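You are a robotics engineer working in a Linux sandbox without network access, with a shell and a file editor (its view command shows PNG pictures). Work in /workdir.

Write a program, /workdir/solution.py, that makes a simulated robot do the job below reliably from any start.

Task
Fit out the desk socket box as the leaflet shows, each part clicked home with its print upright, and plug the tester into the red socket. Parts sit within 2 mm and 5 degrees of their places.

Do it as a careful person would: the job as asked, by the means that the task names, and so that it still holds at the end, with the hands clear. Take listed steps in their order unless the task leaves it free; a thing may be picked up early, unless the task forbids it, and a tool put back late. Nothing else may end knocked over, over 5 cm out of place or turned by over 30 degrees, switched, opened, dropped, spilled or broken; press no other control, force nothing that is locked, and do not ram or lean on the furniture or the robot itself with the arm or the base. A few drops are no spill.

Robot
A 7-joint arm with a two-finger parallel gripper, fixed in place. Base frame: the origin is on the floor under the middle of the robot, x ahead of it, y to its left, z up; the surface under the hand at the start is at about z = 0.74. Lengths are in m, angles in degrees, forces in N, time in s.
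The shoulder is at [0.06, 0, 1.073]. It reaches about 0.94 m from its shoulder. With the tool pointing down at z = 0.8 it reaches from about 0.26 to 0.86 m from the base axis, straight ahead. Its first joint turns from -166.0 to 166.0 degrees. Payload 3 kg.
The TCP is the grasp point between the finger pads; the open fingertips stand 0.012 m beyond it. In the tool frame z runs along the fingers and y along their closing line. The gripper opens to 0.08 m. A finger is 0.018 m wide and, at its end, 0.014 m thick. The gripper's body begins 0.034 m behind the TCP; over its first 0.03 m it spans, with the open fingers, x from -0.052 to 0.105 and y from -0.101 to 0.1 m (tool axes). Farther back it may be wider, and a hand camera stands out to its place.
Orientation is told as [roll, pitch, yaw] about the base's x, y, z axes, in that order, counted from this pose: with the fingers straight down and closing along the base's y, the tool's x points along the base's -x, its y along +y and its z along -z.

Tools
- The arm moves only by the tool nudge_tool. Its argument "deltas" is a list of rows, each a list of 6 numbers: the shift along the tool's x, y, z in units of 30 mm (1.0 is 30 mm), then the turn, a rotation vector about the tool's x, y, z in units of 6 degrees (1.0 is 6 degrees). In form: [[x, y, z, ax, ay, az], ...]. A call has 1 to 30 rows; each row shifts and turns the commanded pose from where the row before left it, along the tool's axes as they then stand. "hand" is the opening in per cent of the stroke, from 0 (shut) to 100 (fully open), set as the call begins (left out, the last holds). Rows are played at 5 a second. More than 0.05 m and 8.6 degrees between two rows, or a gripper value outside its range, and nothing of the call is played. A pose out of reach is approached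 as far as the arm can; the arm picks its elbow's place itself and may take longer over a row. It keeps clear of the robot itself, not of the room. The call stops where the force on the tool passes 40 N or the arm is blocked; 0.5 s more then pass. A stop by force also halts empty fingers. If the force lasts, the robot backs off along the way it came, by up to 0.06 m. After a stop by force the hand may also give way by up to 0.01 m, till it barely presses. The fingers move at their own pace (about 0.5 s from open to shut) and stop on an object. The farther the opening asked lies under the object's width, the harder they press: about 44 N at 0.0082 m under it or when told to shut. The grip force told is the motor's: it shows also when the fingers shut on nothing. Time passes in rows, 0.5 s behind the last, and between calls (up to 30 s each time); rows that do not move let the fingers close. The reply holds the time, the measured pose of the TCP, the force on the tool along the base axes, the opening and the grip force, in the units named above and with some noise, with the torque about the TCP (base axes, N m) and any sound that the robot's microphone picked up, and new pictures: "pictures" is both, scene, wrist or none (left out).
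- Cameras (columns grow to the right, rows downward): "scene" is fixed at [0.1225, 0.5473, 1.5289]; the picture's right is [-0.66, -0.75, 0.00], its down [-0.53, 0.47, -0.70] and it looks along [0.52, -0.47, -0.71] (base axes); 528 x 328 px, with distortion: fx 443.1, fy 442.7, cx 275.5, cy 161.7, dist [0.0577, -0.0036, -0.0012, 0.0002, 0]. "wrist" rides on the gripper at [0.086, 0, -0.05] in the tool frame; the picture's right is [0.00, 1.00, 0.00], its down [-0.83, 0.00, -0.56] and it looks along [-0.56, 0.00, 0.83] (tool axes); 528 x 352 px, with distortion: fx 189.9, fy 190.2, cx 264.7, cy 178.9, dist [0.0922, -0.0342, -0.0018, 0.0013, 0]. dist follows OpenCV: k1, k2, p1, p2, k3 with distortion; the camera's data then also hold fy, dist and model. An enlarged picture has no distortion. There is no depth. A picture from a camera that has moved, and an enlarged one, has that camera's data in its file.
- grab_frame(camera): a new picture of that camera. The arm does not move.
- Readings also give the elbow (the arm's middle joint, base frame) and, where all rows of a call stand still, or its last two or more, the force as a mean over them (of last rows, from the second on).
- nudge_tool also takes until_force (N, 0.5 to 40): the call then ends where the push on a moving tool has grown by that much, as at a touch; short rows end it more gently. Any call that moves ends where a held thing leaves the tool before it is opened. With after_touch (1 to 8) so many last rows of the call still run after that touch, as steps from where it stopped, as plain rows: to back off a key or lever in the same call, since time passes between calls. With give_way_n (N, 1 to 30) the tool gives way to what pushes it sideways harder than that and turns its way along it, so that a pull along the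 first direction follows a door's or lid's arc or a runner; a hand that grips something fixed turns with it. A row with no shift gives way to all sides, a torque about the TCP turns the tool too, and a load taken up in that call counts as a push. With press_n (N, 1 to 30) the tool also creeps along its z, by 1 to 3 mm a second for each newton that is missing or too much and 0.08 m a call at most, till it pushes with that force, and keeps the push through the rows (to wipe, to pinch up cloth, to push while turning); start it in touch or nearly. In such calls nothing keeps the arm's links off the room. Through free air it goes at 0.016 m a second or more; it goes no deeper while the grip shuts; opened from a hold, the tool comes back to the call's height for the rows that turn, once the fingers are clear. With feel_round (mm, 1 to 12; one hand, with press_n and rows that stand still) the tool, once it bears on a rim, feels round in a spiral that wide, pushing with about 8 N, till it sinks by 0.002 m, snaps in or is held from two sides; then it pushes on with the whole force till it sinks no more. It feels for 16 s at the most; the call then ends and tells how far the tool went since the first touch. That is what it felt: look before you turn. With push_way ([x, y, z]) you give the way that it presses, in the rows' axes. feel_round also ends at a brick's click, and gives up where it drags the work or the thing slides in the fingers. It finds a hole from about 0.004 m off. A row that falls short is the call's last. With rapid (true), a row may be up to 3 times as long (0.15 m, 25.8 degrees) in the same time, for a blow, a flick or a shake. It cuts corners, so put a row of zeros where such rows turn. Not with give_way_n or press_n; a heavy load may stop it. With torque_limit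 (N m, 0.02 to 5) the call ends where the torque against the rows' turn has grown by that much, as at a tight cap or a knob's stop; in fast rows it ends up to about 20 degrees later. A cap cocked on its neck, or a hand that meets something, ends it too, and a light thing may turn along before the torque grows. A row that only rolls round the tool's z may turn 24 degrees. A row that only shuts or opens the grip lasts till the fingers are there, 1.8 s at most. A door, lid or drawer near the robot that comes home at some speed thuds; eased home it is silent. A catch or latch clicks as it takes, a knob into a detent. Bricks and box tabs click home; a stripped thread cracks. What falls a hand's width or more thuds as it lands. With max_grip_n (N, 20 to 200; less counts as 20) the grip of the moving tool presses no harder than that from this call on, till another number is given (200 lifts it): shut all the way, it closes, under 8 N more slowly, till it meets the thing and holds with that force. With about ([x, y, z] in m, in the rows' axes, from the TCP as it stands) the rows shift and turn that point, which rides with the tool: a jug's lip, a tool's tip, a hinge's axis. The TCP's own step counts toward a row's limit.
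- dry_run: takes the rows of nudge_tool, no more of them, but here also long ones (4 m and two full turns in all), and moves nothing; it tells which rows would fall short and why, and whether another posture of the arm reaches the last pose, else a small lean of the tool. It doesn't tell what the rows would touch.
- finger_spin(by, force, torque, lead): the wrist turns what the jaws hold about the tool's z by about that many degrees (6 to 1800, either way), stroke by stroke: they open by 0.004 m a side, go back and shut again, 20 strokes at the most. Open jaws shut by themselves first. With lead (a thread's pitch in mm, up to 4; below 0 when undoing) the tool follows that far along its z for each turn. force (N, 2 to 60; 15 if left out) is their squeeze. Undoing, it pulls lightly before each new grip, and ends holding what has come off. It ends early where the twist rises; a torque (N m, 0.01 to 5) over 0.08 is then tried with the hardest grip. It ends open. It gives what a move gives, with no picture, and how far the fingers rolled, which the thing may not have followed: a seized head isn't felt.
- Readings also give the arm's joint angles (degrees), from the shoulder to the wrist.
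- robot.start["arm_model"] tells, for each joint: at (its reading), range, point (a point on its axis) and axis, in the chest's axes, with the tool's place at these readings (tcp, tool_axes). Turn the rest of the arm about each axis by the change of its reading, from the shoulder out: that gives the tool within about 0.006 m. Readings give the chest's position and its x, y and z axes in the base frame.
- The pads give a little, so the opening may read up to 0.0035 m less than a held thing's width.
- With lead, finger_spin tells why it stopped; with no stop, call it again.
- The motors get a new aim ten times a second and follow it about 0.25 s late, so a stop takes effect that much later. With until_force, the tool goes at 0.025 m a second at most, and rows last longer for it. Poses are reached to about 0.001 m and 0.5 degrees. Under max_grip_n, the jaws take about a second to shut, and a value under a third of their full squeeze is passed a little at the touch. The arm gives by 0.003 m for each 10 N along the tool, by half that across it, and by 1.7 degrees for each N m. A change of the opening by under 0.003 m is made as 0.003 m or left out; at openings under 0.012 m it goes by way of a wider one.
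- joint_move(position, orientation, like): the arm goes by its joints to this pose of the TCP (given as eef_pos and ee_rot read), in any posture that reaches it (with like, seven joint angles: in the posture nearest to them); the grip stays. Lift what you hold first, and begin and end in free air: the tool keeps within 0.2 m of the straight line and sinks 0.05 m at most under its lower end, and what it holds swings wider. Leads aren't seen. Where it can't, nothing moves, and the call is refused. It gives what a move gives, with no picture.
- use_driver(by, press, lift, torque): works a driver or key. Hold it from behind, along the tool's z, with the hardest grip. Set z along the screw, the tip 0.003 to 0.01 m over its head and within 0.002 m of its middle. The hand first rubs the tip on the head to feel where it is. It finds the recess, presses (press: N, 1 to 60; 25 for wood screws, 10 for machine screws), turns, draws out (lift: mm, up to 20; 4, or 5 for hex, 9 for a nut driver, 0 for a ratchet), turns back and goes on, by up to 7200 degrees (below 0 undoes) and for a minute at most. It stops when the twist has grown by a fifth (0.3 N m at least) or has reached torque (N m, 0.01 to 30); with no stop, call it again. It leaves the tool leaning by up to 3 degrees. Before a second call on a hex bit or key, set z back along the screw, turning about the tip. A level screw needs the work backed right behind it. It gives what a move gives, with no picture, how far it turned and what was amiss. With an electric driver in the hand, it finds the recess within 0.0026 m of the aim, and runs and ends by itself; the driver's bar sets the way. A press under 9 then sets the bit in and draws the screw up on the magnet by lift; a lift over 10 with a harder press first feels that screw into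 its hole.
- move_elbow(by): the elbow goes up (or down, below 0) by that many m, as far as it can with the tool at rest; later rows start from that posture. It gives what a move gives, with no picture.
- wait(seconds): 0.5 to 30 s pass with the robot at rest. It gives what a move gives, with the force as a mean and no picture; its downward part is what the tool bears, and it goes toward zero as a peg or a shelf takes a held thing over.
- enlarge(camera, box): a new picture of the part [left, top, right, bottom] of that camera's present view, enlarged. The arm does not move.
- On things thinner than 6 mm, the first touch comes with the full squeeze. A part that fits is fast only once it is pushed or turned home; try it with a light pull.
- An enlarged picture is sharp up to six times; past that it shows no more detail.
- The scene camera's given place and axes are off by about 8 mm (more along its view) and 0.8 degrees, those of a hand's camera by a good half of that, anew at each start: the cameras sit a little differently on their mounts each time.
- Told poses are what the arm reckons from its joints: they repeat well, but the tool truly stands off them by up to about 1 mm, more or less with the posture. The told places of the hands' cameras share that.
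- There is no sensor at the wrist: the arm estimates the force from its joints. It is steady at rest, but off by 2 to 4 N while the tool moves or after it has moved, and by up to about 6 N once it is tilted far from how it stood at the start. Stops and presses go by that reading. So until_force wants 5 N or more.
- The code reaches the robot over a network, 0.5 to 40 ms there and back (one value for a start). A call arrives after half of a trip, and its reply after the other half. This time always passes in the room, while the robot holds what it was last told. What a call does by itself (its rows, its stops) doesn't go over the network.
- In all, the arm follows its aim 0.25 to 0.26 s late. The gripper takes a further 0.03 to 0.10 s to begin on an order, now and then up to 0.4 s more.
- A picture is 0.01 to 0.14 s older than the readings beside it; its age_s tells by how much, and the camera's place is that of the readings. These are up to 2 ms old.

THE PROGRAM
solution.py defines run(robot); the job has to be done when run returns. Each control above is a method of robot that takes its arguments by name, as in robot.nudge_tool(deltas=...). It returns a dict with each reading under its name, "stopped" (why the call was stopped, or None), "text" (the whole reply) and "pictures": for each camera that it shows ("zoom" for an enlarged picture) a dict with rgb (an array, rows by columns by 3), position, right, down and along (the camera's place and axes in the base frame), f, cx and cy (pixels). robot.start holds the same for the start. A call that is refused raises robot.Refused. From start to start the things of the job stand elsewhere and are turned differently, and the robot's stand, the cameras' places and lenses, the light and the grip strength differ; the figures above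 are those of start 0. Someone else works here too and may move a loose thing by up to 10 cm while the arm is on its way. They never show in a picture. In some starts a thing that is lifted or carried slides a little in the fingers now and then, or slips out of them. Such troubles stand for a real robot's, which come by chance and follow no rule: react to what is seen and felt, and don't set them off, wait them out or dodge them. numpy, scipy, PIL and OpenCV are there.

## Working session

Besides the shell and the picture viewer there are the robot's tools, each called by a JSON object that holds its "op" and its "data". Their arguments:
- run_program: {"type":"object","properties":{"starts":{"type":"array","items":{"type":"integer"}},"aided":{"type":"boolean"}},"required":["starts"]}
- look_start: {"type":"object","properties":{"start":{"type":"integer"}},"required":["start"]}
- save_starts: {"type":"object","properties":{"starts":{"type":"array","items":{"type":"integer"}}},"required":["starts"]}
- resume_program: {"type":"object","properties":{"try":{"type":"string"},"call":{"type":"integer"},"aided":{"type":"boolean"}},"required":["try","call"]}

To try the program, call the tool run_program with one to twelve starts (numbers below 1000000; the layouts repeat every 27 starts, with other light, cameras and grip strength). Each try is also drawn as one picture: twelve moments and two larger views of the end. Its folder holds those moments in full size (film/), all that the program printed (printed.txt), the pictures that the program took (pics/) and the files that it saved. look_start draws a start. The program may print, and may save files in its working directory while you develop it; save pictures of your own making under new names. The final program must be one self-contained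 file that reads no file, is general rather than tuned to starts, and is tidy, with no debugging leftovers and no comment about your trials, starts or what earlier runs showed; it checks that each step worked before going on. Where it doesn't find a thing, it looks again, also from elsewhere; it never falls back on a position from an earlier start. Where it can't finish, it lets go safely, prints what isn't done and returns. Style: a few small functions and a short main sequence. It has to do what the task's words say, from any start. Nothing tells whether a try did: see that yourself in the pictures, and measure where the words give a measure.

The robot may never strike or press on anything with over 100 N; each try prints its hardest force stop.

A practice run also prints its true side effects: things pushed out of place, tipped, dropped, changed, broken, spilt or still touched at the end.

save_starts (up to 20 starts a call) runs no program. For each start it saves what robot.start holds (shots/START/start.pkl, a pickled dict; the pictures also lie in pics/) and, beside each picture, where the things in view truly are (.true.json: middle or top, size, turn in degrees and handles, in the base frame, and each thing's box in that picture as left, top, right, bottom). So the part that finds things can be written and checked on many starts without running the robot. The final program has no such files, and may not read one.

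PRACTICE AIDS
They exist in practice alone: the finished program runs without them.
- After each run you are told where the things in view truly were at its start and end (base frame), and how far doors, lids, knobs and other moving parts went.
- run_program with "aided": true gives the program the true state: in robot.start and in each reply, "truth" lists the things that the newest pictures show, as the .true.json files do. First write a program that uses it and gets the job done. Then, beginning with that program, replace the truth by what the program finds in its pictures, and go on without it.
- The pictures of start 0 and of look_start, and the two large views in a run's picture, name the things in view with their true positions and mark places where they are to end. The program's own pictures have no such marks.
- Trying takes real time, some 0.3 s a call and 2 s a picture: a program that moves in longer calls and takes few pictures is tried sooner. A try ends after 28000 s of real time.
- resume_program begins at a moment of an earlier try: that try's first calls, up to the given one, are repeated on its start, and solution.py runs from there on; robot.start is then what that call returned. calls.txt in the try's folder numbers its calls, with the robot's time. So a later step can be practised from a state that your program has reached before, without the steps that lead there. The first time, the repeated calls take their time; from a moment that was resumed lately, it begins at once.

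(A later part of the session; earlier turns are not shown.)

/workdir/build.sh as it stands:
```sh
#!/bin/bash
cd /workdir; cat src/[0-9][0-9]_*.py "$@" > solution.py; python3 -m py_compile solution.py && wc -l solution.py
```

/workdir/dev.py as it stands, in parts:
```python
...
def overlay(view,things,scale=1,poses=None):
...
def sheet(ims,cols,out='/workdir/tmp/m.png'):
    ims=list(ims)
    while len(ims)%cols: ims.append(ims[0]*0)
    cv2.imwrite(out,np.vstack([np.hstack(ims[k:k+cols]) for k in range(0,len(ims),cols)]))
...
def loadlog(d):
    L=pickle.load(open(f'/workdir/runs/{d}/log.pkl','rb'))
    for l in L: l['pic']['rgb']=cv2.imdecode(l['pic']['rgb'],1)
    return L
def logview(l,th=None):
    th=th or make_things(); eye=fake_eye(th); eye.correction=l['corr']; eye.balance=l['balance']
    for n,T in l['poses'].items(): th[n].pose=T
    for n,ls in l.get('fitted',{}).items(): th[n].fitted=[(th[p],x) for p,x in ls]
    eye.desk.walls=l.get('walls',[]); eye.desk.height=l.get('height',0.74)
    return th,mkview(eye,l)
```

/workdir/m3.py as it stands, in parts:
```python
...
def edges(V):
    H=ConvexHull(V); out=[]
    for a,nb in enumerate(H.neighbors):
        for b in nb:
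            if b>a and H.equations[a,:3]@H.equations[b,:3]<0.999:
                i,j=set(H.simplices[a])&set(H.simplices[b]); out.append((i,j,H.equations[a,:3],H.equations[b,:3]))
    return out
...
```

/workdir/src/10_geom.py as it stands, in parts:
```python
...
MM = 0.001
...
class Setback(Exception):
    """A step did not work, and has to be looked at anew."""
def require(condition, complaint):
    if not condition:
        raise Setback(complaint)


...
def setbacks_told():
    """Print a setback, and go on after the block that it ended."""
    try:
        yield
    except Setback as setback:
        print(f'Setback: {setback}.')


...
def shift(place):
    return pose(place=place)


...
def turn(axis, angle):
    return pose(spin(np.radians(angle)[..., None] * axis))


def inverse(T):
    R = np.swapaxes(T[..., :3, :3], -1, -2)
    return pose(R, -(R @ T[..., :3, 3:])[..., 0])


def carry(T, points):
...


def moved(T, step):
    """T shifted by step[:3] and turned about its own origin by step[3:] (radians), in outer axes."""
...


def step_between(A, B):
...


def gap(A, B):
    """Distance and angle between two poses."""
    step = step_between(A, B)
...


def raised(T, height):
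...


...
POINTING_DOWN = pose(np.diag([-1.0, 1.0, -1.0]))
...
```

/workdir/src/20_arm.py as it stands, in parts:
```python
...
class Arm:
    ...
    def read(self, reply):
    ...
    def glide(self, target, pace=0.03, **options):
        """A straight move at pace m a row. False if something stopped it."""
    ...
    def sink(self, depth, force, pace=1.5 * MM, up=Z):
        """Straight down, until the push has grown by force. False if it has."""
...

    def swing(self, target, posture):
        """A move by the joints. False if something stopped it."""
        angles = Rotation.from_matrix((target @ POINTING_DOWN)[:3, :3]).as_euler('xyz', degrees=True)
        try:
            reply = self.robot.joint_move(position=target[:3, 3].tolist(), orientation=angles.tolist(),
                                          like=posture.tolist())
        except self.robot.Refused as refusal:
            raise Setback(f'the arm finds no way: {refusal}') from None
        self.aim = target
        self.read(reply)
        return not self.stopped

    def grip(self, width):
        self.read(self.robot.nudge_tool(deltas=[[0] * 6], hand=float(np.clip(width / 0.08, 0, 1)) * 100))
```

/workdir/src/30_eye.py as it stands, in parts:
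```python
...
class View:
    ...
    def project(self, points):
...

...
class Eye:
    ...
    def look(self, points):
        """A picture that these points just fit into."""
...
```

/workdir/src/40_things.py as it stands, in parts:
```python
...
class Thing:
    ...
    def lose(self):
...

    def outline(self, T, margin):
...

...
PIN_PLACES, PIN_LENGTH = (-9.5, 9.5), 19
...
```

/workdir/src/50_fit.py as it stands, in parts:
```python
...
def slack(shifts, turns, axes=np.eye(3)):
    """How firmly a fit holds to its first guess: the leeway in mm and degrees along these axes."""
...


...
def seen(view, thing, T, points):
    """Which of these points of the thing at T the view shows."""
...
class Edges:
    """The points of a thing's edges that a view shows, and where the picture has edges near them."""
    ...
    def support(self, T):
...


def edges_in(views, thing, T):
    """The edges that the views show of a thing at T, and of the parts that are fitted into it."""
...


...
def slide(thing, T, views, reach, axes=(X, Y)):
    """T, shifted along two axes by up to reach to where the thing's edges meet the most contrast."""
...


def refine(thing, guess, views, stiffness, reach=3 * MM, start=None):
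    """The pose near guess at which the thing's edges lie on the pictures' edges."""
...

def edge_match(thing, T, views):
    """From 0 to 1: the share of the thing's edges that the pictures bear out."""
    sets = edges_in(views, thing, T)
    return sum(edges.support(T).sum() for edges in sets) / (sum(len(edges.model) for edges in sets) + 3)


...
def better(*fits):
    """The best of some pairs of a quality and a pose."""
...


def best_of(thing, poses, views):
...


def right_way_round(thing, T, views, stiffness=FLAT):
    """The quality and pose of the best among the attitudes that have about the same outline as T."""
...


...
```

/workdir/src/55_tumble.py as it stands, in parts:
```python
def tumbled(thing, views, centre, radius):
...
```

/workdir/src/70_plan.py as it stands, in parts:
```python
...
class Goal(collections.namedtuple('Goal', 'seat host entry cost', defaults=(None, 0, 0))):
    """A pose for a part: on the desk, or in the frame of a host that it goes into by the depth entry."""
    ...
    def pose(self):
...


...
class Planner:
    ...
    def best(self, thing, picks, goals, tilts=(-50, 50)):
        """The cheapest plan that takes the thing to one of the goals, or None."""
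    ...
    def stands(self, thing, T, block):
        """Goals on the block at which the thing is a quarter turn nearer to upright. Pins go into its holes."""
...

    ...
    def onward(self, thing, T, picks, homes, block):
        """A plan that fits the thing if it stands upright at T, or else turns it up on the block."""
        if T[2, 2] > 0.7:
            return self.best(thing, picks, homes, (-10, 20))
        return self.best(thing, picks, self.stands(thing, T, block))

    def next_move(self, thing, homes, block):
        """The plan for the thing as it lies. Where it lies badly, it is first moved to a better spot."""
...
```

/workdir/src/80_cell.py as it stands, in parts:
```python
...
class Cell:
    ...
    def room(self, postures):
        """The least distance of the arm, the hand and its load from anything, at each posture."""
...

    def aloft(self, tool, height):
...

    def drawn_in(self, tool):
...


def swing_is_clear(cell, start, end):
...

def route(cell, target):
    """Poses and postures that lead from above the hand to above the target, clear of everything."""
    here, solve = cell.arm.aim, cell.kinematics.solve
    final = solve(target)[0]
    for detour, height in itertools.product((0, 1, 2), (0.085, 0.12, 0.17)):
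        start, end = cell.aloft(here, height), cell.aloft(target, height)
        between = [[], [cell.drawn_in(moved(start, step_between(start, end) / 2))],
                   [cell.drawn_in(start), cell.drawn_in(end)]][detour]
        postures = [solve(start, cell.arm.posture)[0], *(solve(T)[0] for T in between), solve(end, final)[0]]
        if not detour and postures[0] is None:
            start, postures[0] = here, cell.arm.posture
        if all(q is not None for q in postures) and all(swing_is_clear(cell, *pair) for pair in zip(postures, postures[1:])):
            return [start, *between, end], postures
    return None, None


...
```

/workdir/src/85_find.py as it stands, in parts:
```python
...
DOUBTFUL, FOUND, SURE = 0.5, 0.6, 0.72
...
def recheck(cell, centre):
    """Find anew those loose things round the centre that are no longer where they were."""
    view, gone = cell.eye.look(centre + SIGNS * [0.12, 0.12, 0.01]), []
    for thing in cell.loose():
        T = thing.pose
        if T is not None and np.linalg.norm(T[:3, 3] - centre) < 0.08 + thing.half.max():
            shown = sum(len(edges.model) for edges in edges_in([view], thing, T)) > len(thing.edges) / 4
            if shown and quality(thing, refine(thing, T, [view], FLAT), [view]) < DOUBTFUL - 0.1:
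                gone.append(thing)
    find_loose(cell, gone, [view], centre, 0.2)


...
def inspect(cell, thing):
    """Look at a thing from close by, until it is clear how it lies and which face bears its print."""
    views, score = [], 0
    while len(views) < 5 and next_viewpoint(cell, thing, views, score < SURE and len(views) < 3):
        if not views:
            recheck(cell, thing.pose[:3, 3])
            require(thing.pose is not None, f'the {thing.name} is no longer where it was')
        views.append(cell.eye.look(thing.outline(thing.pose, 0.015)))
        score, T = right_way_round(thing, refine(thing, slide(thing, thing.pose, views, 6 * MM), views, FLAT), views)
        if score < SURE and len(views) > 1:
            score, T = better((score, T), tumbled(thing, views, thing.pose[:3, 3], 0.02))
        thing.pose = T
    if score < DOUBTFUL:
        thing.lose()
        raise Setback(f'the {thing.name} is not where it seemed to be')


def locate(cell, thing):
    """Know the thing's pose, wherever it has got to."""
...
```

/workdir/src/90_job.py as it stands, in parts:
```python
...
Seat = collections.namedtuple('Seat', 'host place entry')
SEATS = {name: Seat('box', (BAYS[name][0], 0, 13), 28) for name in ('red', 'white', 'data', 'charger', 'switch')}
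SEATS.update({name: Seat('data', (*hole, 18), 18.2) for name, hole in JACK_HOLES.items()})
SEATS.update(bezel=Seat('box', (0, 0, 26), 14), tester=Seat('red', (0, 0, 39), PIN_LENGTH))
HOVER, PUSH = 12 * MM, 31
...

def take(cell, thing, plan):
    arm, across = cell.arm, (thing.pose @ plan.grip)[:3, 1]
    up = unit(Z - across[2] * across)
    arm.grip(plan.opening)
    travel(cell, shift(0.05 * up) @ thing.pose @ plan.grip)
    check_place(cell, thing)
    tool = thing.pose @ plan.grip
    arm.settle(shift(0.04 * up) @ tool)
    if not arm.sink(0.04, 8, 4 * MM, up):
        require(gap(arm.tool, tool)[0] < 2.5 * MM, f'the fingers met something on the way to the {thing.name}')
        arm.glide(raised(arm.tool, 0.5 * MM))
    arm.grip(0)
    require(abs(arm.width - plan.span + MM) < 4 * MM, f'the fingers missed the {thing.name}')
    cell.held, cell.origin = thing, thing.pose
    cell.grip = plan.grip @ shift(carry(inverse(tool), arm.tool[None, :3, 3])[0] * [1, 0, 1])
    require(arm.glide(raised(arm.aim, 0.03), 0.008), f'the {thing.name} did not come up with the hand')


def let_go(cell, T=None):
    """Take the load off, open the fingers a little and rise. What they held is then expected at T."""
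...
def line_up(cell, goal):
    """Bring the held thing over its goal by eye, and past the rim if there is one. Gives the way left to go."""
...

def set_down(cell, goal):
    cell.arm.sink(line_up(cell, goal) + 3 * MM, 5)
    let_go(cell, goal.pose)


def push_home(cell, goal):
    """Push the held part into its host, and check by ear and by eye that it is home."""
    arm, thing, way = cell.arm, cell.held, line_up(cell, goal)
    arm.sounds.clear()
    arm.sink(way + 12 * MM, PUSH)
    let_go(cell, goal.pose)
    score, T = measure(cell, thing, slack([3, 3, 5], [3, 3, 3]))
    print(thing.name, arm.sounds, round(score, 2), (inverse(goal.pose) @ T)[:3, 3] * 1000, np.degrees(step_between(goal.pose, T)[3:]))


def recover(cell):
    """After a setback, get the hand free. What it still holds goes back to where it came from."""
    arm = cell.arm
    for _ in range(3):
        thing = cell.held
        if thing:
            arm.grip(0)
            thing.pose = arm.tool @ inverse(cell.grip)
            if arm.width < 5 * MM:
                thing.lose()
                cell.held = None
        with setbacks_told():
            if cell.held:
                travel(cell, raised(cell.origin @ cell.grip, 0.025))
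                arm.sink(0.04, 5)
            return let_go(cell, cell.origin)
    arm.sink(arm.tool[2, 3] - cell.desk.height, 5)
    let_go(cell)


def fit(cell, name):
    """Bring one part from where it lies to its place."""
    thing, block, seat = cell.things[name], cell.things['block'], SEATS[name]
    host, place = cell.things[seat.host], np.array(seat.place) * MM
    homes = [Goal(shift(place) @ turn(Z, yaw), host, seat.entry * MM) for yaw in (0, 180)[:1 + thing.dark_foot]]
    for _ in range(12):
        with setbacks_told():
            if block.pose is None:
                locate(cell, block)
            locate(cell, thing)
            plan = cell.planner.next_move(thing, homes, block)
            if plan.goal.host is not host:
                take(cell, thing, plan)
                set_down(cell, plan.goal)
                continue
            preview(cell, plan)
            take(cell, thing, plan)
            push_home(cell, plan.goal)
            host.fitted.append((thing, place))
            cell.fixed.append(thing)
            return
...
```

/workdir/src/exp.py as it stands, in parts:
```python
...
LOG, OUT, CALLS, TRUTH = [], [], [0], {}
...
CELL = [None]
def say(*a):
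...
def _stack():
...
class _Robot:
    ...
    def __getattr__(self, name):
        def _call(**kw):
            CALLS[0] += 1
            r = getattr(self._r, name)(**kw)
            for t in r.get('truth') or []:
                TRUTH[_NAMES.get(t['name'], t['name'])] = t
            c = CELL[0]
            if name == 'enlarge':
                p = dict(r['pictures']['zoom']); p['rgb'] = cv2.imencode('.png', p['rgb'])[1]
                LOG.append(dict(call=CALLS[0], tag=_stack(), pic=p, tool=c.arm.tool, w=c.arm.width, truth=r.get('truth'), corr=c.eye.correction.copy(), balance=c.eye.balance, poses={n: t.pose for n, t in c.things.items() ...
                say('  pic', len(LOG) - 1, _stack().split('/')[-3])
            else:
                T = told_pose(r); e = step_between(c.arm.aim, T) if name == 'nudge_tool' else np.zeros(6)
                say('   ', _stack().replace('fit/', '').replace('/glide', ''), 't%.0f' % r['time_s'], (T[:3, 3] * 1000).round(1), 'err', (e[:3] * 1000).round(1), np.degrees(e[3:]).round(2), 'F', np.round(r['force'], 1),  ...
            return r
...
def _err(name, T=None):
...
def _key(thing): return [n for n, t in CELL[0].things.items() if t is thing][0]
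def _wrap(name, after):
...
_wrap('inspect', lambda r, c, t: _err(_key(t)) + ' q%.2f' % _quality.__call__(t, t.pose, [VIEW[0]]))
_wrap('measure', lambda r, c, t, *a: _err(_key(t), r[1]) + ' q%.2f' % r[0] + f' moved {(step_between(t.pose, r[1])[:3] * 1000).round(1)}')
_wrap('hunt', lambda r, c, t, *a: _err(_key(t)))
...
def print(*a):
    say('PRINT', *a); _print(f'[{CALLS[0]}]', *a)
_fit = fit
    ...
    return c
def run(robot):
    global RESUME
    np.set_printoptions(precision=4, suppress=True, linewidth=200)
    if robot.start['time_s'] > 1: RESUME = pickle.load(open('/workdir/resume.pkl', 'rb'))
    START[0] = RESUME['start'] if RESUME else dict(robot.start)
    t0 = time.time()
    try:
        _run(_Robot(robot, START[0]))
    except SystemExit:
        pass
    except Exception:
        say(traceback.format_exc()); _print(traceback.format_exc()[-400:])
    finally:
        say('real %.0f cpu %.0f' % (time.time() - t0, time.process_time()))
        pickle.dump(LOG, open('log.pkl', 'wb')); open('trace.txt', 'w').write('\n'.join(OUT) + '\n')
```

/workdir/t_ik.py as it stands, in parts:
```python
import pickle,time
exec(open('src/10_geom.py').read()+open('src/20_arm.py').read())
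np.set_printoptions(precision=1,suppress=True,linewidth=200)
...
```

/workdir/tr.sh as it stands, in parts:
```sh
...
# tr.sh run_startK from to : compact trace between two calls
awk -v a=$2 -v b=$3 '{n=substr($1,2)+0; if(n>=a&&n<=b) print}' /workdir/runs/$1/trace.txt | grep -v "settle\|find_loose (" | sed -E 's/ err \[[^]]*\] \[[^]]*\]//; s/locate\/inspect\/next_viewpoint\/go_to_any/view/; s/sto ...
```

```bash
cd /workdir && python3 - <<'E'
import re
def sub(f,a,b):
    s=open(f).read(); assert s.count(a)>=1,(f,a); open(f,'w').write(s.replace(a,b))
def cut(f,start,end,new):
    s=open(f).read(); i=s.index(start); j=s.index(end,i) if end else len(s); open(f,'w').write(s[:i]+new+s[j:])
cut('src/20_arm.py','    def swing(','    def grip(','''    def swing(self, target, posture):
        """A move by the joints. False if it is refused or stopped."""
        angles = Rotation.from_matrix((target @ POINTING_DOWN)[:3, :3]).as_euler('xyz', degrees=True)
        self.stopped = None
        try:
            reply = self.robot.joint_move(position=target[:3, 3].tolist(), orientation=angles.tolist(),
                                          like=posture.tolist())
        except self.robot.Refused:
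            return False
        self.aim = target
        self.read(reply)
        return not self.stopped

''')
cut('src/80_cell.py','def route(',None,'''def route(cell, target, detour, height):
    """Poses and postures that lead from above the hand to above the target. None unless all is clear."""
    here, solve = cell.arm.aim, cell.kinematics.solve
    start, end = cell.aloft(here, height), cell.aloft(target, height)
    between = [[], [cell.drawn_in(moved(start, step_between(start, end) / 2))],
               [cell.drawn_in(start), cell.drawn_in(end)]][detour]
    postures = [solve(start, cell.arm.posture)[0], *(solve(T)[0] for T in between), solve(end, solve(target)[0])[0]]
    if not detour and postures[0] is None:
        start, postures[0] = here, cell.arm.posture
    if all(q is not None for q in postures) and all(swing_is_clear(cell, *pair) for pair in zip(postures, postures[1:])):
        return list(zip([start, *between, end], postures))
    return None


def reach(cell, target):
    """Up, across and down to the target. False if there is no way."""
    arm = cell.arm

    def straight(T):
        return gap(arm.aim, T)[0] < MM or arm.glide(T)

    for detour, height in itertools.product((0, 1, 2), (0.085, 0.12, 0.17)):
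        way = route(cell, target, detour, height)
        if way:
            if straight(way[0][0]) and all(arm.swing(T, q) for T, q in way[1:]) and straight(target):
                return True
            require(not arm.stopped, f'the arm was stopped: {arm.stopped}')
    return False


def travel(cell, target):
    require(reach(cell, target), 'there is no clear way for the arm')


def reach_any(cell, tools, costs):
    """Go to the tool pose that costs least, counting the arm's strain and its way. False if none is in reach."""
    choices = []
    for tool, cost in zip(tools, costs):
        posture, strain = cell.kinematics.solve(tool) if np.isfinite(cost) else (None, cost)
        if posture is not None and cell.room(posture[None])[0] > 0.03:
            choices.append((cost + strain / 2 + abs(posture - cell.arm.posture).max() / 250, tool))
    return any(reach(cell, tool) for _, tool in sorted(choices, key=lambda choice: choice[0])[:4])


''')
sub('src/85_find.py','go_to_any','reach_any')
sub('src/70_plan.py',"return self.best(thing, picks, self.stands(thing, T, block))","return self.best(thing, picks, self.stands(thing, T, block), (0 if thing.pins and T[2, 2] > -0.7 else -50, 50))")
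sub('src/50_fit.py','''def edge_match(''','''def in_sight(thing, view):
    """Whether the view shows enough of the thing's place to tell if it is there."""
    return sum(len(edges.model) for edges in edges_in([view], thing, thing.pose)) > len(thing.edges) / 4


def edge_match(''')
sub('src/85_find.py','''            shown = sum(len(edges.model) for edges in edges_in([view], thing, T)) > len(thing.edges) / 4
            if shown and quality''','''            if in_sight(thing, view) and quality''')
sub('src/85_find.py','''            score, T = better((score, T), tumbled(thing, views, thing.pose[:3, 3], 0.02))''','''            score, T = better((score, T), tumbled(thing, views, thing.pose[:3, 3], 0.02))''')
cut('src/90_job.py','SEATS.update(bezel','def take(','''SEATS.update(bezel=Seat('box', (0, 0, 26), 14), tester=Seat('red', (0, 0, 39.3), PIN_LENGTH))
HOVER = 12 * MM
PUSHES = ((13 * MM, 30), (24 * MM, 36))


def close_up(cell, thing):
    return cell.eye.look(thing.outline(thing.pose, 0.008))


def measure(thing, view, leeway):
    """The quality and pose of a thing, from a picture of where it should be."""
    start = slide(thing, thing.pose, [view], 3 * MM)
    return best_of(thing, [refine(thing, thing.pose, [view], leeway, start=start)], [view])


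def check_place(cell, thing):
    """Take a thing's exact place, unless it is hidden. A loose thing has to be where it was."""
    view, loose = close_up(cell, thing), thing in cell.loose()
    if in_sight(thing, view):
        leeway = slack([5, 5, 1], [0.3, 0.3, 5]) if loose else slack([2, 2, 1], [0.1, 0.1, 0.3 if thing.long else 1])
        score, T = measure(thing, view, leeway)
        if loose and score < DOUBTFUL:
            thing.lose()
            raise Setback(f'the {thing.name} is not where it was')
        thing.pose = T


def check_hold(cell):
    """Measure how the held thing sits between the fingers. It can slide and turn along the pads only."""
    thing, tool = cell.held, cell.arm.tool
    thing.pose, axes = tool @ inverse(cell.grip), tool[:3, :3]
    views = [close_up(cell, thing)]

    def fitted(angles, play):
        starts = [slide(thing, tool @ turn(Y, angle) @ inverse(cell.grip), views, 8 * MM, axes.T[::2]) for angle in angles]
        leeway = slack([5, 0.5, 5], [0.5, play, 0.5], axes)
        return best_of(thing, [refine(thing, T, views, leeway) for T in starts + [thing.pose]], views)

    score, T = fitted([0], 1)
    if score < SURE:
        turned = fitted([0, -7, 7, -15, 15, -25, 25], 10)
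        score, T = turned if turned[0] > score + 0.1 else (score, T)
    require(score > DOUBTFUL, f'the {thing.name} is not in the fingers as it was taken')
    thing.pose, cell.grip = T, inverse(T) @ tool


def over(goal, grip, height):
    """The tool's pose that holds a thing so high above the rim of its goal."""
    return raised(goal.pose, goal.entry + height) @ grip


''')
cut('src/90_job.py','def set_down(','def recover(','''def set_down(cell, goal):
    arm = cell.arm
    arm.sink(line_up(cell, goal) + 7 * MM, 5)
    require(abs(arm.tool[2, 3] - (goal.pose @ cell.grip)[2, 3]) < 4.5 * MM, f'the {cell.held.name} finds no footing')
    let_go(cell, goal.pose)


def push_home(cell, goal):
    """Push the held part into its host, harder if need be, and let go. True if it was heard to click."""
    arm, way = cell.arm, line_up(cell, goal)
    for overshoot, force in PUSHES:
        arm.sounds.clear()
        arm.sink(way + overshoot, force)
        clicked, way = any('snap' in sound or 'click' in sound for sound in arm.sounds), 0
        if clicked:
            break
        arm.glide(arm.tool)
    let_go(cell, goal.pose)
    return clicked


def looks_home(cell, thing, homes):
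    """Whether the part is seen in its place with its print upright. If not, its pose is what was seen."""
    view = close_up(cell, thing)
    score, T = right_way_round(thing, measure(thing, view, slack([3, 3, 5], [3, 3, 3]))[1], [view])
    home = score > DOUBTFUL and any(np.less(gap(T, goal.pose), (2.5 * MM, 5)).all() for goal in homes)
    thing.pose = thing.pose if home else T
    return home


''')
cut('src/90_job.py','def recover(','def run(','''def recover(cell):
    """After a setback, get the hand free. What it still holds goes back to where it came from."""
    arm = cell.arm
    for _ in range(3):
        if cell.held:
            arm.grip(0)
            cell.held.pose = arm.tool @ inverse(cell.grip)
            if arm.width < 5 * MM:
                cell.held.lose()
                cell.held = None
        with setbacks_told():
            if cell.held and gap(cell.held.pose, cell.origin)[0] > 2 * MM:
                travel(cell, raised(cell.origin @ cell.grip, 0.025))
                arm.sink(0.04, 5)
            return let_go(cell, cell.origin)
    arm.sink(arm.tool[2, 3] - cell.desk.height, 5)
    let_go(cell)


def move_on(cell, thing, homes):
    """Take the part one stage further: aside, onto the block, or over its home. Gives that goal."""
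    block = cell.things['block']
    if block.pose is None:
        locate(cell, block)
    locate(cell, thing)
    plan = cell.planner.next_move(thing, homes, block)
    if plan.goal.entry:
        # Seen from where the hand will bring the part, the small errors of arm and camera cancel.
        travel(cell, over(plan.goal, plan.grip, HOVER))
        check_place(cell, plan.goal.host)
    take(cell, thing, plan)
    return plan.goal


def fit(cell, name):
    """Bring one part from where it lies to its place."""
    thing, seat, pushes = cell.things[name], SEATS[name], 0
    host, place = cell.things[seat.host], np.array(seat.place) * MM
    homes = [Goal(shift(place) @ turn(Z, yaw), host, seat.entry * MM) for yaw in (0, 180)[:1 + thing.dark_foot]]
    for _ in range(16):
        with setbacks_told():
            goal = move_on(cell, thing, homes)
            if goal.host is not host:
                set_down(cell, goal)
                continue
            heard, seen_home, pushes = push_home(cell, goal), looks_home(cell, thing, homes), pushes + 1
            require(heard and seen_home or pushes > 1 and (heard or seen_home), f'the {thing.name} is not home')
            host.fitted.append((thing, place))
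            cell.fixed.append(thing)
            return
        recover(cell)
    raise Setback(f'the {thing.name} could not be fitted')


''')
f='src/exp.py'
sub(f,"_wrap('measure', lambda r, c, t, *a:","_wrap('looks_home', lambda r, c, t, *a: f'{r} ' + _err(_key(t)))\n_wrap('measure', lambda r, t, *a:")
sub(f,"            r = getattr(self._r, name)(**kw)\n","""            try: r = getattr(self._r, name)(**kw)
            except self.Refused as e:
                CALLS[0] -= 1; say('REFUSED', name, np.round(CELL[0].arm.posture), CELL[0].arm.tool[:3, 3].round(3), {k: np.round(v, 3) for k, v in kw.items()}, str(e)[:60]); raise
""")
sub(f,"LOG.append(dict(call=CALLS[0], tag=_stack(),","LOG.append(dict(call=CALLS[0], tag=_stack().replace('close_up/', ''),")
sub(f,"_stack().split('/')[-3])","_stack().replace('close_up/', '').split('/')[-3])")
E
sed -i 's/locate\\\/inspect\\\/next_viewpoint\\\/go_to_any/locate\\\/inspect\\\/next_viewpoint\\\/reach_any/; s/ | cut -c1/ | sed "s#move_on\/##; s#travel\/reach#travel#" | cut -c1/' tr.sh; cat tr.sh; ./build.sh src/exp.py
```

```text
#!/bin/bash
# tr.sh run_startK from to : compact trace between two calls
awk -v a=$2 -v b=$3 '{n=substr($1,2)+0; if(n>=a&&n<=b) print}' /workdir/runs/$1/trace.txt | grep -v "settle\|find_loose (" | sed -E 's/ err \[[^]]*\] \[[^]]*\]//; s/locate\/inspect\/next_viewpoint\/reach_any/view/; s/stopped in row [0-9]+: //; s/ \([0-9.]+s\)$//' | sed "s#move_on/##; s#travel/reach#travel#" | cut -c1-${4:-130}
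1638 solution.py
```

```bash
cd /workdir && sed -i "s/    say('PRINT', \*a); _print(f'\[{CALLS\[0\]}\]', \*a)/    say('PRINT', *a)/" src/exp.py && grep -n "PRINT" src/exp.py && cat > sm.sh <<'E'
#!/bin/bash
# sm.sh NNN : setbacks and endings of a batch
for d in /workdir/runs/$1_start*; do echo "--- $(basename $d) picks $(grep -c ' plan ' $d/trace.txt) 2nd-push $(grep -c 'push_home t' $d/trace.txt) refused $(grep -c REFUSED $d/trace.txt) $(tail -1 $d/trace.txt)"; grep -hE "PRINT|Error|^Setback|[a-z]\.Setback" $d/trace.txt | sed -E 's/PRINT (Setback: )?//; s/; the commanded pose.*//; s/the arm was stopped: (stopped in row [0-9]+: )?//' | cut -c1-90 | head -${2:-12} | tr '\n' ' '; echo; done
E
chmod +x sm.sh; ./build.sh src/exp.py
```

```text
77:    say('PRINT', *a)
1638 solution.py
```

{"op": "run_program", "data": {"starts": [1,3,4,5,7,9], "aided": true}}

```text
start 1: the program ran to its end; ended at 1315 s after 841 calls; force stops 0; side effects: none; picture: runs/017_start1/film.png
truly, at the start (base frame, m): white socket module middle [0.796, 0.47, 0.761], turned -17.0 degrees; red socket module middle [0.584, 0.38, 0.761], turned 132.0 degrees; switch module middle [0.7, 0.362, 0.751], turned -131.0 degrees; charger module middle [0.5, 0.25, 0.751], turned 5.0 degrees; data module middle [0.421, -0.01, 0.761], turned 105.0 degrees; yellow network jack middle [0.468, -0.106, 0.747], turned 41.0 degrees; blue network jack middle [0.607, -0.123, 0.747], turned 143.0 degrees; socket box bezel middle [0.823, 0.219, 0.746], turned 87.0 degrees; socket tester middle [0.695, -0.106, 0.757], turned 130.0 degrees
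truly, at the end (base frame, m): white socket module middle [0.665, 0.198, 0.773], turned 90.0 degrees; red socket module middle [0.665, 0.145, 0.773], turned -90.0 degrees; switch module middle [0.7, 0.362, 0.751], turned -131.0 degrees; charger module middle [0.665, 0.097, 0.794], turned -90.0 degrees; data module middle [0.665, 0.062, 0.773], turned -90.0 degrees; yellow network jack middle [0.468, -0.106, 0.747], turned 41.0 degrees; blue network jack middle [0.607, -0.123, 0.747], turned 143.0 degrees; socket box bezel middle [0.823, 0.219, 0.746], turned 87.0 degrees; socket tester middle [0.695, -0.106, 0.757], turned 130.0 degrees; leaflet middle [0.998, 0.222, 0.873], turned -88.0 degrees
"solution.py", line 1631, in run
    _run(_Robot(robot, START[0]))
    ~~~~^^^^^^^^^^^^^^^^^^^^^^^^^
  File "solution.py", line 1524, in run
    fit(cell, name)
    ~~~^^^^^^^^^^^^
  File "solution.py", line 1607, in fit
    return _fit(cell, name)
  File "solution.py", line 1516, in fit
    raise Setback(f'the {thing.name} could not be fitted')
<run_path>.Setback: the charger could not be fitted

start 3: the program ran to its end; ended at 434 s after 355 calls; force stops 0; side effects: none; picture: runs/017_start3/film.png
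truly, at the start (base frame, m): white socket module middle [0.463, 0.441, 0.761], turned 51.0 degrees; red socket module middle [0.368, 0.62, 0.761], turned 113.0 degrees; switch module middle [0.4, 0.498, 0.751], turned 177.0 degrees; charger module middle [0.656, 0.546, 0.751], turned -34.0 degrees; data module middle [0.632, 0.307, 0.761], turned 70.0 degrees; yellow network jack middle [0.667, 0.629, 0.747], turned 68.0 degrees; blue network jack middle [0.721, 0.321, 0.747], turned 24.0 degrees; socket box bezel middle [0.501, 0.723, 0.746], turned 144.0 degrees; socket tester middle [0.505, 0.372, 0.757], turned -105.0 degrees
truly, at the end (base frame, m): white socket module middle [0.542, 0.54, 0.773], turned 135.0 degrees; red socket module middle [0.58, 0.502, 0.773], turned 135.0 degrees; switch module middle [0.513, 0.569, 0.774], turned -45.0 degrees; charger module middle [0.609, 0.472, 0.773], turned -45.0 degrees; data module middle [0.639, 0.443, 0.773], turned -45.0 degrees; yellow network jack middle [0.667, 0.629, 0.747], turned 68.0 degrees; blue network jack middle [0.721, 0.321, 0.747], turned 24.0 degrees; socket box bezel middle [0.501, 0.723, 0.746], turned 144.0 degrees; socket tester middle [0.505, 0.372, 0.757], turned -105.0 degrees; leaflet middle [0.708, 0.792, 0.873], turned -43.0 degrees
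ution.py", line 1631, in run
    _run(_Robot(robot, START[0]))
    ~~~~^^^^^^^^^^^^^^^^^^^^^^^^^
  File "solution.py", line 1524, in run
    fit(cell, name)
    ~~~^^^^^^^^^^^^
  File "solution.py", line 1607, in fit
    return _fit(cell, name)
  File "solution.py", line 1516, in fit
    raise Setback(f'the {thing.name} could not be fitted')
<run_path>.Setback: the yellow jack could not be fitted

start 4: the program ran to its end; ended at 1241 s after 956 calls; force stops 5, the hardest at 84 N; side effects: none; picture: runs/017_start4/film.png
truly, at the start (base frame, m): white socket module middle [0.247, 0.456, 0.761], turned 13.0 degrees; red socket module middle [0.187, 0.673, 0.761], turned -29.0 degrees; switch module middle [0.358, 0.531, 0.751], turned 141.0 degrees; charger module middle [0.474, 0.63, 0.751], turned 136.0 degrees; data module middle [0.495, 0.186, 0.761], turned -38.0 degrees; yellow network jack middle [0.592, 0.427, 0.747], turned 138.0 degrees; blue network jack middle [0.473, 0.448, 0.747], turned -56.0 degrees; socket box bezel middle [0.313, 0.81, 0.746], turned -21.0 degrees; socket tester middle [0.39, 0.393, 0.757], turned -175.0 degrees
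truly, at the end (base frame, m): white socket module middle [0.401, 0.61, 0.773], turned 135.0 degrees; red socket module middle [0.438, 0.573, 0.773], turned -45.0 degrees; switch module middle [0.371, 0.64, 0.774], turned -45.0 degrees; charger module middle [0.468, 0.543, 0.773], turned -45.0 degrees; data module middle [0.498, 0.514, 0.773], turned -45.0 degrees; yellow network jack middle [0.492, 0.524, 0.791], turned -45.0 degrees; blue network jack middle [0.508, 0.508, 0.791], turned -45.0 degrees; socket box bezel middle [0.437, 0.576, 0.8], turned -45.0 degrees; socket tester middle [0.39, 0.393, 0.757], turned -175.0 degrees; leaflet middle [0.653, 0.809, 0.873], turned -52.0 degrees
e "solution.py", line 1631, in run
    _run(_Robot(robot, START[0]))
    ~~~~^^^^^^^^^^^^^^^^^^^^^^^^^
  File "solution.py", line 1524, in run
    fit(cell, name)
    ~~~^^^^^^^^^^^^
  File "solution.py", line 1607, in fit
    return _fit(cell, name)
  File "solution.py", line 1516, in fit
    raise Setback(f'the {thing.name} could not be fitted')
<run_path>.Setback: the bezel could not be fitted

start 5: the program ran to its end; ended at 683 s after 547 calls; force stops 0; side effects: none; picture: runs/017_start5/film.png
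truly, at the start (base frame, m): white socket module middle [0.477, 0.341, 0.761], turned -177.0 degrees; red socket module middle [0.353, 0.733, 0.761], turned -78.0 degrees; switch module middle [0.702, 0.461, 0.751], turned -63.0 degrees; charger module middle [0.242, 0.615, 0.751], turned -115.0 degrees; data module middle [0.761, 0.268, 0.761], turned -167.0 degrees; yellow network jack middle [0.609, 0.546, 0.747], turned -17.0 degrees; blue network jack middle [0.734, 0.358, 0.747], turned -10.0 degrees; socket box bezel middle [0.451, 0.591, 0.746], turned -112.0 degrees; socket tester middle [0.574, 0.263, 0.757], turned 3.0 degrees
truly, at the end (base frame, m): white socket module middle [0.542, 0.469, 0.773], turned 135.0 degrees; red socket module middle [0.58, 0.431, 0.773], turned -45.0 degrees; switch module middle [0.513, 0.499, 0.774], turned -45.0 degrees; charger module middle [0.609, 0.402, 0.773], turned -45.0 degrees; data module middle [0.639, 0.372, 0.773], turned -45.0 degrees; yellow network jack middle [0.633, 0.382, 0.791], turned -45.0 degrees; blue network jack middle [0.649, 0.366, 0.791], turned -44.0 degrees; socket box bezel middle [0.58, 0.431, 0.786], turned -45.0 degrees; socket tester middle [0.58, 0.431, 0.803], turned 135.0 degrees; leaflet middle [0.756, 0.716, 0.873], turned -45.0 degrees

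start 7: the program ran to its end; ended at 1173 s after 966 calls; force stops 7, the hardest at 48 N; side effects: none; picture: runs/017_start7/film.png
truly, at the start (base frame, m): white socket module middle [0.427, 0.415, 0.761], turned 55.0 degrees; red socket module middle [0.664, 0.32, 0.761], turned 29.0 degrees; switch module middle [0.562, 0.267, 0.751], turned -179.0 degrees; charger module middle [0.728, 0.418, 0.751], turned -165.0 degrees; data module middle [0.678, -0.36, 0.761], turned -32.0 degrees; yellow network jack middle [0.643, -0.116, 0.747], turned -176.0 degrees; blue network jack middle [0.818, 0.01, 0.747], turned -115.0 degrees; socket box bezel middle [0.752, 0.22, 0.746], turned -86.0 degrees; socket tester middle [0.528, 0.093, 0.757], turned 154.0 degrees
truly, at the end (base frame, m): white socket module middle [0.665, 0.148, 0.773], turned 90.0 degrees; red socket module middle [0.665, 0.095, 0.773], turned -90.0 degrees; switch module middle [0.665, 0.19, 0.774], turned -90.0 degrees; charger module middle [0.665, 0.053, 0.773], turned -90.0 degrees; data module middle [0.665, 0.011, 0.773], turned -90.0 degrees; yellow network jack middle [0.668, 0.023, 0.791], turned -90.0 degrees; blue network jack middle [0.668, 0.0, 0.791], turned -90.0 degrees; socket box bezel middle [0.664, 0.095, 0.794], turned -90.0 degrees; socket tester middle [0.528, 0.093, 0.757], turned 154.0 degrees; leaflet middle [0.999, 0.192, 0.873], turned -90.0 degrees
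e "solution.py", line 1631, in run
    _run(_Robot(robot, START[0]))
    ~~~~^^^^^^^^^^^^^^^^^^^^^^^^^
  File "solution.py", line 1524, in run
    fit(cell, name)
    ~~~^^^^^^^^^^^^
  File "solution.py", line 1607, in fit
    return _fit(cell, name)
  File "solution.py", line 1516, in fit
    raise Setback(f'the {thing.name} could not be fitted')
<run_path>.Setback: the bezel could not be fitted

start 9: the program ran to its end; ended at 794 s after 779 calls; force stops 0; side effects: none; picture: runs/017_start9/film.png
truly, at the start (base frame, m): white socket module middle [0.185, 0.559, 0.761], turned 153.0 degrees; red socket module middle [0.027, 0.551, 0.761], turned -163.0 degrees; switch module middle [0.021, 0.795, 0.751], turned 81.0 degrees; charger module middle [0.039, 0.469, 0.751], turned -100.0 degrees; data module middle [0.264, 0.658, 0.761], turned 134.0 degrees; yellow network jack middle [0.173, 0.449, 0.747], turned -12.0 degrees; blue network jack middle [0.306, 0.444, 0.747], turned -120.0 degrees; socket box bezel middle [-0.15, 0.679, 0.746], turned -98.0 degrees; socket tester middle [0.27, 0.844, 0.764], turned 50.0 degrees
truly, at the end (base frame, m): white socket module middle [0.002, 0.665, 0.773], turned -180.0 degrees; red socket module middle [0.055, 0.665, 0.773], turned 0.0 degrees; switch module middle [-0.04, 0.665, 0.774], turned 0.0 degrees; charger module middle [0.097, 0.665, 0.773], turned 0.0 degrees; data module middle [0.139, 0.665, 0.773], turned 0.0 degrees; yellow network jack middle [0.127, 0.668, 0.791], turned 0.0 degrees; blue network jack middle [0.15, 0.668, 0.791], turned 0.0 degrees; socket box bezel middle [-0.15, 0.679, 0.746], turned -98.0 degrees; socket tester middle [0.27, 0.844, 0.764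], turned 50.0 degrees
e "solution.py", line 1631, in run
    _run(_Robot(robot, START[0]))
    ~~~~^^^^^^^^^^^^^^^^^^^^^^^^^
  File "solution.py", line 1524, in run
    fit(cell, name)
    ~~~^^^^^^^^^^^^
  File "solution.py", line 1607, in fit
    return _fit(cell, name)
  File "solution.py", line 1516, in fit
    raise Setback(f'the {thing.name} could not be fitted')
<run_path>.Setback: the bezel could not be fitted
```

```bash
cd /workdir && ./sm.sh 017
```

```text
--- 017_start1 picks 8 2nd-push 0 refused 37 [804] real 909 cpu 133
[152] the held thing left the tool [176] the held thing left the tool [229] the held thing left the tool [264] the charger is not where it seemed to be. [275] the charger is no longer where it was. [275] the charger is not to be seen. [286] the charger is no longer where it was. [324] the charger is not to be seen. [391] the charger is not where it seemed to be. [391] the charger is not to be seen. [414] the charger is no longer where it was. [434] the charger is not to be seen. 
--- 017_start3 picks 8 2nd-push 1 refused 0 [355] real 387 cpu 52
[262] there is no way to take the yellow jack. [268] there is no way to take the yellow jack. [274] there is no way to take the yellow jack. [280] there is no way to take the yellow jack. [286] there is no way to take the yellow jack. [292] there is no way to take the yellow jack. [298] there is no way to take the yellow jack. [304] there is no way to take the yellow jack. [310] there is no way to take the yellow jack. [316] there is no way to take the yellow jack. [322] there is no way to take the yellow jack. [328] there is no way to take the yellow jack. 
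--- 017_start4 picks 25 2nd-push 1 refused 0 [956] real 892 cpu 106
[37] the held thing left the tool [190] the held thing left the tool [216] the held thing left the tool [333] the held thing left the tool [623] the bezel is not home. [640] the bezel did not come up with the hand. [662] the bezel did not come up with the hand. [684] the bezel did not come up with the hand. [706] the bezel did not come up with the hand. [726] the bezel did not come up with the hand. [765] the bezel is not in the fingers as it was taken. [780] the bezel is not where it seemed to be. 
--- 017_start5 picks 18 2nd-push 1 refused 0 [547] real 574 cpu 49
[217] the switch did not come up with the hand. 
--- 017_start7 picks 31 2nd-push 2 refused 0 [966] real 870 cpu 80
[137] the held thing left the tool [192] the held thing left the tool [562] the bezel is not home. [582] the bezel did not come up with the hand. [604] the bezel did not come up with the hand. [623] the bezel did not come up with the hand. [645] the bezel did not come up with the hand. [667] the bezel did not come up with the hand. [689] the bezel did not come up with the hand. [711] the bezel did not come up with the hand. [740] the bezel is not in the fingers as it was taken. [769] the bezel is not in the fingers as it was taken. 
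--- 017_start9 picks 28 2nd-push 0 refused 143 [636] real 625 cpu 86
[67] the white socket did not come up with the hand. [393] there is no clear way for the arm. [409] there is no clear way for the arm. [425] there is no clear way for the arm. [441] there is no clear way for the arm. [457] there is no clear way for the arm. [473] there is no clear way for the arm. [489] there is no clear way for the arm. [505] there is no clear way for the arm. [521] there is no clear way for the arm. [537] there is no clear way for the arm. [553] there is no clear way for the arm. 
```

```bash
cd /workdir && sed -i "s/say(traceback.format_exc()); _print(traceback.format_exc()\[-400:\])/say(traceback.format_exc()); _print(traceback.format_exc()[-70:])/" src/exp.py; ./tr.sh 017_start4 570 645 150 | grep -v "view/\|travel/swing\|grip t\|pic "; echo; ./tr.sh 017_start7 530 584 150 | grep -v "view/\|travel\|grip t\|pic "
```

```text
[570] take/sink t727 [118.5 577.4 755.9] F [0.5 -0.1 -1.9] w76.2 
[572] take t730 [118.7 576.7 785.5] F [-0.1 -1.2 -0.3] w57.1 
[573] push_home/line_up/travel/straight t731 [118.3 576.9 875.2] F [1.4 -1. -2.9] w57.1 
[575] push_home/line_up/travel/straight t736 [439.1 574.5 822.6] F [0.5 1.1 -0.5] w57.1 
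[576] check_hold bezel: d[0.1 0.7 0.2] tilt 0.2/0 yaw -45.0/-45.0 z 0.813 grip [1.5 -0.2 9.4] q0.63
[581] push_home/line_up/sink t741 [440.3 573. 809.8] F [0.3 -0.4 -0.6] w57.1 the force on the tool changed by as much a
[582] push_home/line_up/travel/straight t742 [439.7 573. 840.2] F [-0.6 -0.1 -1.8] w57.1 
[584] push_home/line_up/travel/straight t743 [440.1 573.5 823.] F [1.2 -1.8 -1.] w57.1 
[585] check_hold bezel: d[0.2 1.1 0.7] tilt 0.1/0 yaw -44.7/-45.0 z 0.813 grip [1.7 -0.5 9.3] q0.63
[590] push_home/line_up/sink t748 [440.5 573. 810.] F [0.8 -0.3 -0.1] w57.1 the force on the tool changed by as much a
[591] push_home/line_up/travel/straight t748 [439.4 572.4 840.] F [2.1 -1.6 -1.9] w57.1 
[593] push_home/line_up/travel/straight t750 [440. 573.2 822.2] F [1.2 -0.7 -1.3] w57.1 
[594] check_hold bezel: d[0.1 1.2 1.] tilt 0.1/0 yaw -45.0/-45.0 z 0.812 grip [1.4 -0.1 9.2] q0.63
[596] push_home/line_up/sink t752 [440.5 573.3 809.8] F [1.2 -0.2 0.2] w57.1 the force on the tool changed by as much a
[597] push_home/line_up/travel/straight t753 [440.3 573.4 839.8] F [2.7 -1. -1.9] w57.1 
[599] push_home/line_up/travel/straight t755 [440. 573.4 822.1] F [1.7 -0.6 -1.3] w57.1 
[600] check_hold bezel: d[0. 0.8 0.9] tilt 0.1/0 yaw -45.0/-45.0 z 0.812 grip [1.7 -0.3 9.2] q0.64
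[602] push_home/line_up/sink t757 [439. 573.1 810.1] F [0.5 -0.5 0.3] w57.1 the force on the tool changed by as much a
[603] push_home/line_up/travel/straight t758 [438.5 572.9 839.5] F [1.8 -1.2 -1.9] w57.1 
[605] push_home/line_up/travel/straight t760 [439.7 573.1 822.5] F [-0.7 0.5 -0.2] w57.1 
[606] check_hold bezel: d[-0.2 1.4 0.3] tilt 0.0/0 yaw -45.0/-45.0 z 0.813 grip [1.5 -0.3 9.2] q0.63
[611] push_home/line_up/sink t764 [440. 574.7 809.9] F [1.4 0.1 0.8] w57.1 the force on the tool changed by as much a
[612] push_home/line_up/travel/straight t765 [438.8 573.7 840.1] F [1.4 0.5 -1.4] w57.1 
[614] push_home/line_up/travel/straight t767 [439.5 573.2 822.8] F [1.2 0.9 -2.4] w57.1 
[615] check_hold bezel: d[-0.2 1.6 0.6] tilt 0.2/0 yaw -44.7/-45.0 z 0.813 grip [1.5 -0.5 9.2] q0.63
[618] push_home/line_up/sink t770 [439.3 571.7 802.9] F [0.6 -0.8 -0.3] w57.1 
[619] push_home/sink t773 [439.3 572.6 795.9] F [-3.3 -8. 21.9] w57.1 snap 
[620] push_home/let_go t774 [439.3 572.6 795.9] F [1.5 -0.5 -2.1] w57.1 
[622] push_home/let_go t776 [439.3 571.9 836.4] F [1.6 -2.5 -1.2] w67.1 
[623] measure bezel: d[0.6 0.6 0.6] tilt 0.1/0 yaw -44.9/-45.0 z 0.786 q0.74 moved [-0. -0.7 -0.2]
[623] looks_home False bezel: d[0.6 0.6 0.6] tilt 0.1/0 yaw 135.1/-45.0 z 0.786
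[623] PRINT Setback: the bezel is not home.
[624] recover/let_go t777 [439.3 572. 837.6] F [1.7 -3.6 -0.9] w67.1 
[626] recover/let_go t780 [439.2 571.8 876.5] F [2. -0.5 -0.7] w77.1 
[629] inspect bezel: d[0.2 1.2 0.7] tilt 0.1/0 yaw -45.2/-45.0 z 0.786 q0.85
[629] plan bezel cost 1.0 grip [0. 0. 6.] span 58 tilts -0 0 goal [0.439 0.574 0.787]
[631] travel/straight t787 [438.6 574.6 818.6] F [1.3 -1. -1.3] w77.1 
[632] measure box:[438.6 574.3 760.7] q0.00 moved [-0.1 -0. -0.1]
[634] take/travel/straight t789 [438.1 574.3 836.7] F [1.5 -0.4 -0.6] w77.1 
[636] measure bezel: d[0.2 1.2 -0.1] tilt 0.1/0 yaw -45.0/-45.0 z 0.786 q0.75 moved [0. -0. -0.9]
[638] take/sink t793 [438.1 574.2 792.3] F [0.7 -1.1 -1.4] w77.1 
[640] take t796 [437.8 574. 793.2] F [2.8 2.5 -0.8] w57.3 the force on the tool passed its limit at 
[640] PRINT Setback: the bezel did not come up with the hand.
[642] recover/let_go t797 [437.8 574. 793.2] F [2.1 1.8 0.6] w57.1 
[644] recover/let_go t800 [436.9 573.1 833.] F [1.9 0.2 -2.7] w67.1 

[531] measure box:[665.4 95.5 759.6] q0.71 moved [-1. -0.1 0.6]
[536] measure bezel: d[0.6 -0.2 -0.7] tilt 0.1/0 yaw -85.8/-86.0 z 0.746 q0.74 moved [-0.7 -0.5 0.6]
[539] take/sink t672 [751.3 234.5 756.8] F [-0.9 1.5 2.2] w75.7 
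[541] take t675 [751.3 234.8 787.2] F [-1.6 0.8 -0.2] w57.2 
[545] check_hold bezel: d[0.7 0.6 -0.4] tilt 0.2/0 yaw -89.9/-90.0 z 0.812 grip [-14.7 -0.6 11.2] q0.61
[548] push_home/line_up/sink t682 [664.6 110.1 810.2] F [-1.7 1.5 2.1] w57.2 the force on the tool changed by as much a
[552] check_hold bezel: d[1. -0.1 -0.9] tilt 0.3/0 yaw -89.5/-90.0 z 0.813 grip [-14.5 -0.4 11.1] q0.61
[557] push_home/line_up/sink t689 [664.9 109.7 804.5] F [-1.2 1. 1.3] w57.2 
[558] push_home/sink t692 [665.1 110. 796.8] F [-0.8 0.7 3.1] w57.2 snap the force on the tool changed by as much 
[559] push_home/let_go t693 [665.1 110. 796.8] F [2. 1.8 1.9] w57.2 
[561] push_home/let_go t696 [664.5 109.1 835.9] F [-1.3 1.8 0.7] w67.2 
[562] measure bezel: d[0.9 1.1 -0.6] tilt 0.3/0 yaw -89.7/-90.0 z 0.786 q0.63 moved [0.5 0.7 -0.2]
[562] looks_home False bezel: d[0.9 1.5 -0.8] tilt 0.3/0 yaw 90.3/-90.0 z 0.786
[562] PRINT Setback: the bezel is not home.
[563] recover/let_go t696 [664.4 108.9 834.8] F [-1. 2.5 1.7] w67.2 
[565] recover/let_go t699 [663.5 108.8 874.9] F [-0.8 1.1 -0.6] w77.2 
[568] inspect bezel: d[1. 1.2 -1.4] tilt 0.3/0 yaw -89.8/-90.0 z 0.786 q0.82
[568] plan bezel cost 1.1 grip [0. 0. 6.] span 58 tilts 0 -0 goal [0.665 0.095 0.786]
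[571] measure box:[665.3 95.5 759.4] q0.00 moved [-0.2 -0. -0.1]
[575] measure bezel: d[0.8 0.9 -0.9] tilt 0.2/0 yaw -89.6/-90.0 z 0.786 q0.75 moved [-0.2 -0.3 0.5]
[580] take/sink t712 [665.5 95.3 791.6] F [0.7 1.7 1.7] w77.2 
[582] take t715 [665. 95.3 792.6] F [3.3 0.2 -0.3] w57.3 the force on the tool passed its limit at 
[582] PRINT Setback: the bezel did not come up with the hand.
[584] recover/let_go t717 [665. 95.3 792.6] F [3.6 0.4 0.7] w57.2 
```

```bash
cd /workdir && grep -hE "^\[[0-9]+\] check_hold" runs/017_start4/trace.txt | sed -E 's/.*hold ([a-z]+).*grip \[([^]]*)\].*/\1 \2/' | awk '{printf "%s %s | ", $1, $3}'; echo; grep -E "pic [0-9]+ (check_hold|check_place)" runs/017_start4/trace.txt | awk '{n=substr($1,2)+0; if(n>550&&n<620) printf "%s ", $0}'; grep -E "measure box" runs/017_start4/trace.txt | cut -c1-90; cat > t15.py <<'E'
from dev import *
import sys
ims=[]
for r,k,name in eval(sys.argv[1]):
    L=loadlog(r); l=L[k]; th,v=logview(l); t=th[name]
    if l['held']==t.name: T=l['tool']@inverse(L[k+1]['grip'])
    else: T=L[k+1]['poses'][name]
    t.pose=T; im=overlay(v,[t],float(sys.argv[3]),[T])
    for p,pl in t.fitted:
        e=Edges(v,p,T,pl); s=float(sys.argv[3])
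        if len(e.model):
            for q,o in zip(v.project(carry(T,e.model[:,0])),e.support(T)): cv2.circle(im,tuple(np.int32(((q+0.5)*s-0.5)*16)),12,(255,0,255) if o>0.5 else (255,255,0),-1,cv2.LINE_AA,4)
    ims.append(im)
sheet(ims,int(sys.argv[2]))
E
```

```text
red -0.5 | white 0.7 | white 0.7 | data -0.6 | charger -5.1 | charger -0.7 | charger -0.9 | charger -1. | switch 0.9 | switch -0.7 | yellow 1.3 | yellow -0.4 | yellow -0.9 | blue 0.7 | blue 0.9 | blue -0.8 | bezel 0.5 | bezel -0.2 | bezel -0.5 | bezel -0.1 | bezel -0.3 | bezel -0.3 | bezel -0.5 | bezel -0.3 | 
[560] pic 115 check_place [565] pic 116 check_place [576] pic 117 check_hold [585] pic 118 check_hold [594] pic 119 check_hold [600] pic 120 check_hold [606] pic 121 check_hold [615] pic 122 check_hold [23] measure box:[438.7 573.9 760.4] q0.70 moved [0. 0.1 0.3] (0.0s)
[53] measure box:[438.7 573.8 760.6] q0.65 moved [-0. -0.1 0.3] (0.0s)
[87] measure box:[438.8 574.1 760.3] q0.66 moved [0.1 0.3 -0.3] (0.0s)
[128] measure box:[438.6 573.9 760.4] q0.85 moved [-0.3 -0.2 0.1] (0.0s)
[260] measure box:[438.6 574.1 760.5] q0.59 moved [0. 0.1 0.2] (0.1s)
[348] measure box:[438.7 574.2 760.3] q0.62 moved [0.1 0.2 -0.3] (0.1s)
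[560] measure box:[438.6 574.3 760.8] q0.71 moved [-0. 0.1 0.5] (0.1s)
[632] measure box:[438.6 574.3 760.7] q0.00 moved [-0.1 -0. -0.1] (0.0s)
[651] measure box:[438.6 574.1 760.7] q0.00 moved [0. -0.2 0.] (0.0s)
[673] measure box:[438.5 574.3 760.8] q0.00 moved [-0.1 0.2 0.] (0.0s)
[695] measure box:[438.6 573.7 760.8] q0.00 moved [0.1 -0.6 0.] (0.0s)
[717] measure box:[438.5 574.6 761.1] q0.00 moved [-0.1 0.9 0.3] (0.0s)
[741] measure box:[438.7 574.1 760.8] q0.00 moved [0.2 -0.5 -0.2] (0.0s)
```

```bash
cd /workdir && python3 t15.py "[('017_start4',115,'box'),('017_start4',117,'bezel')]" 2 1.45
```

```text
(no output)
```

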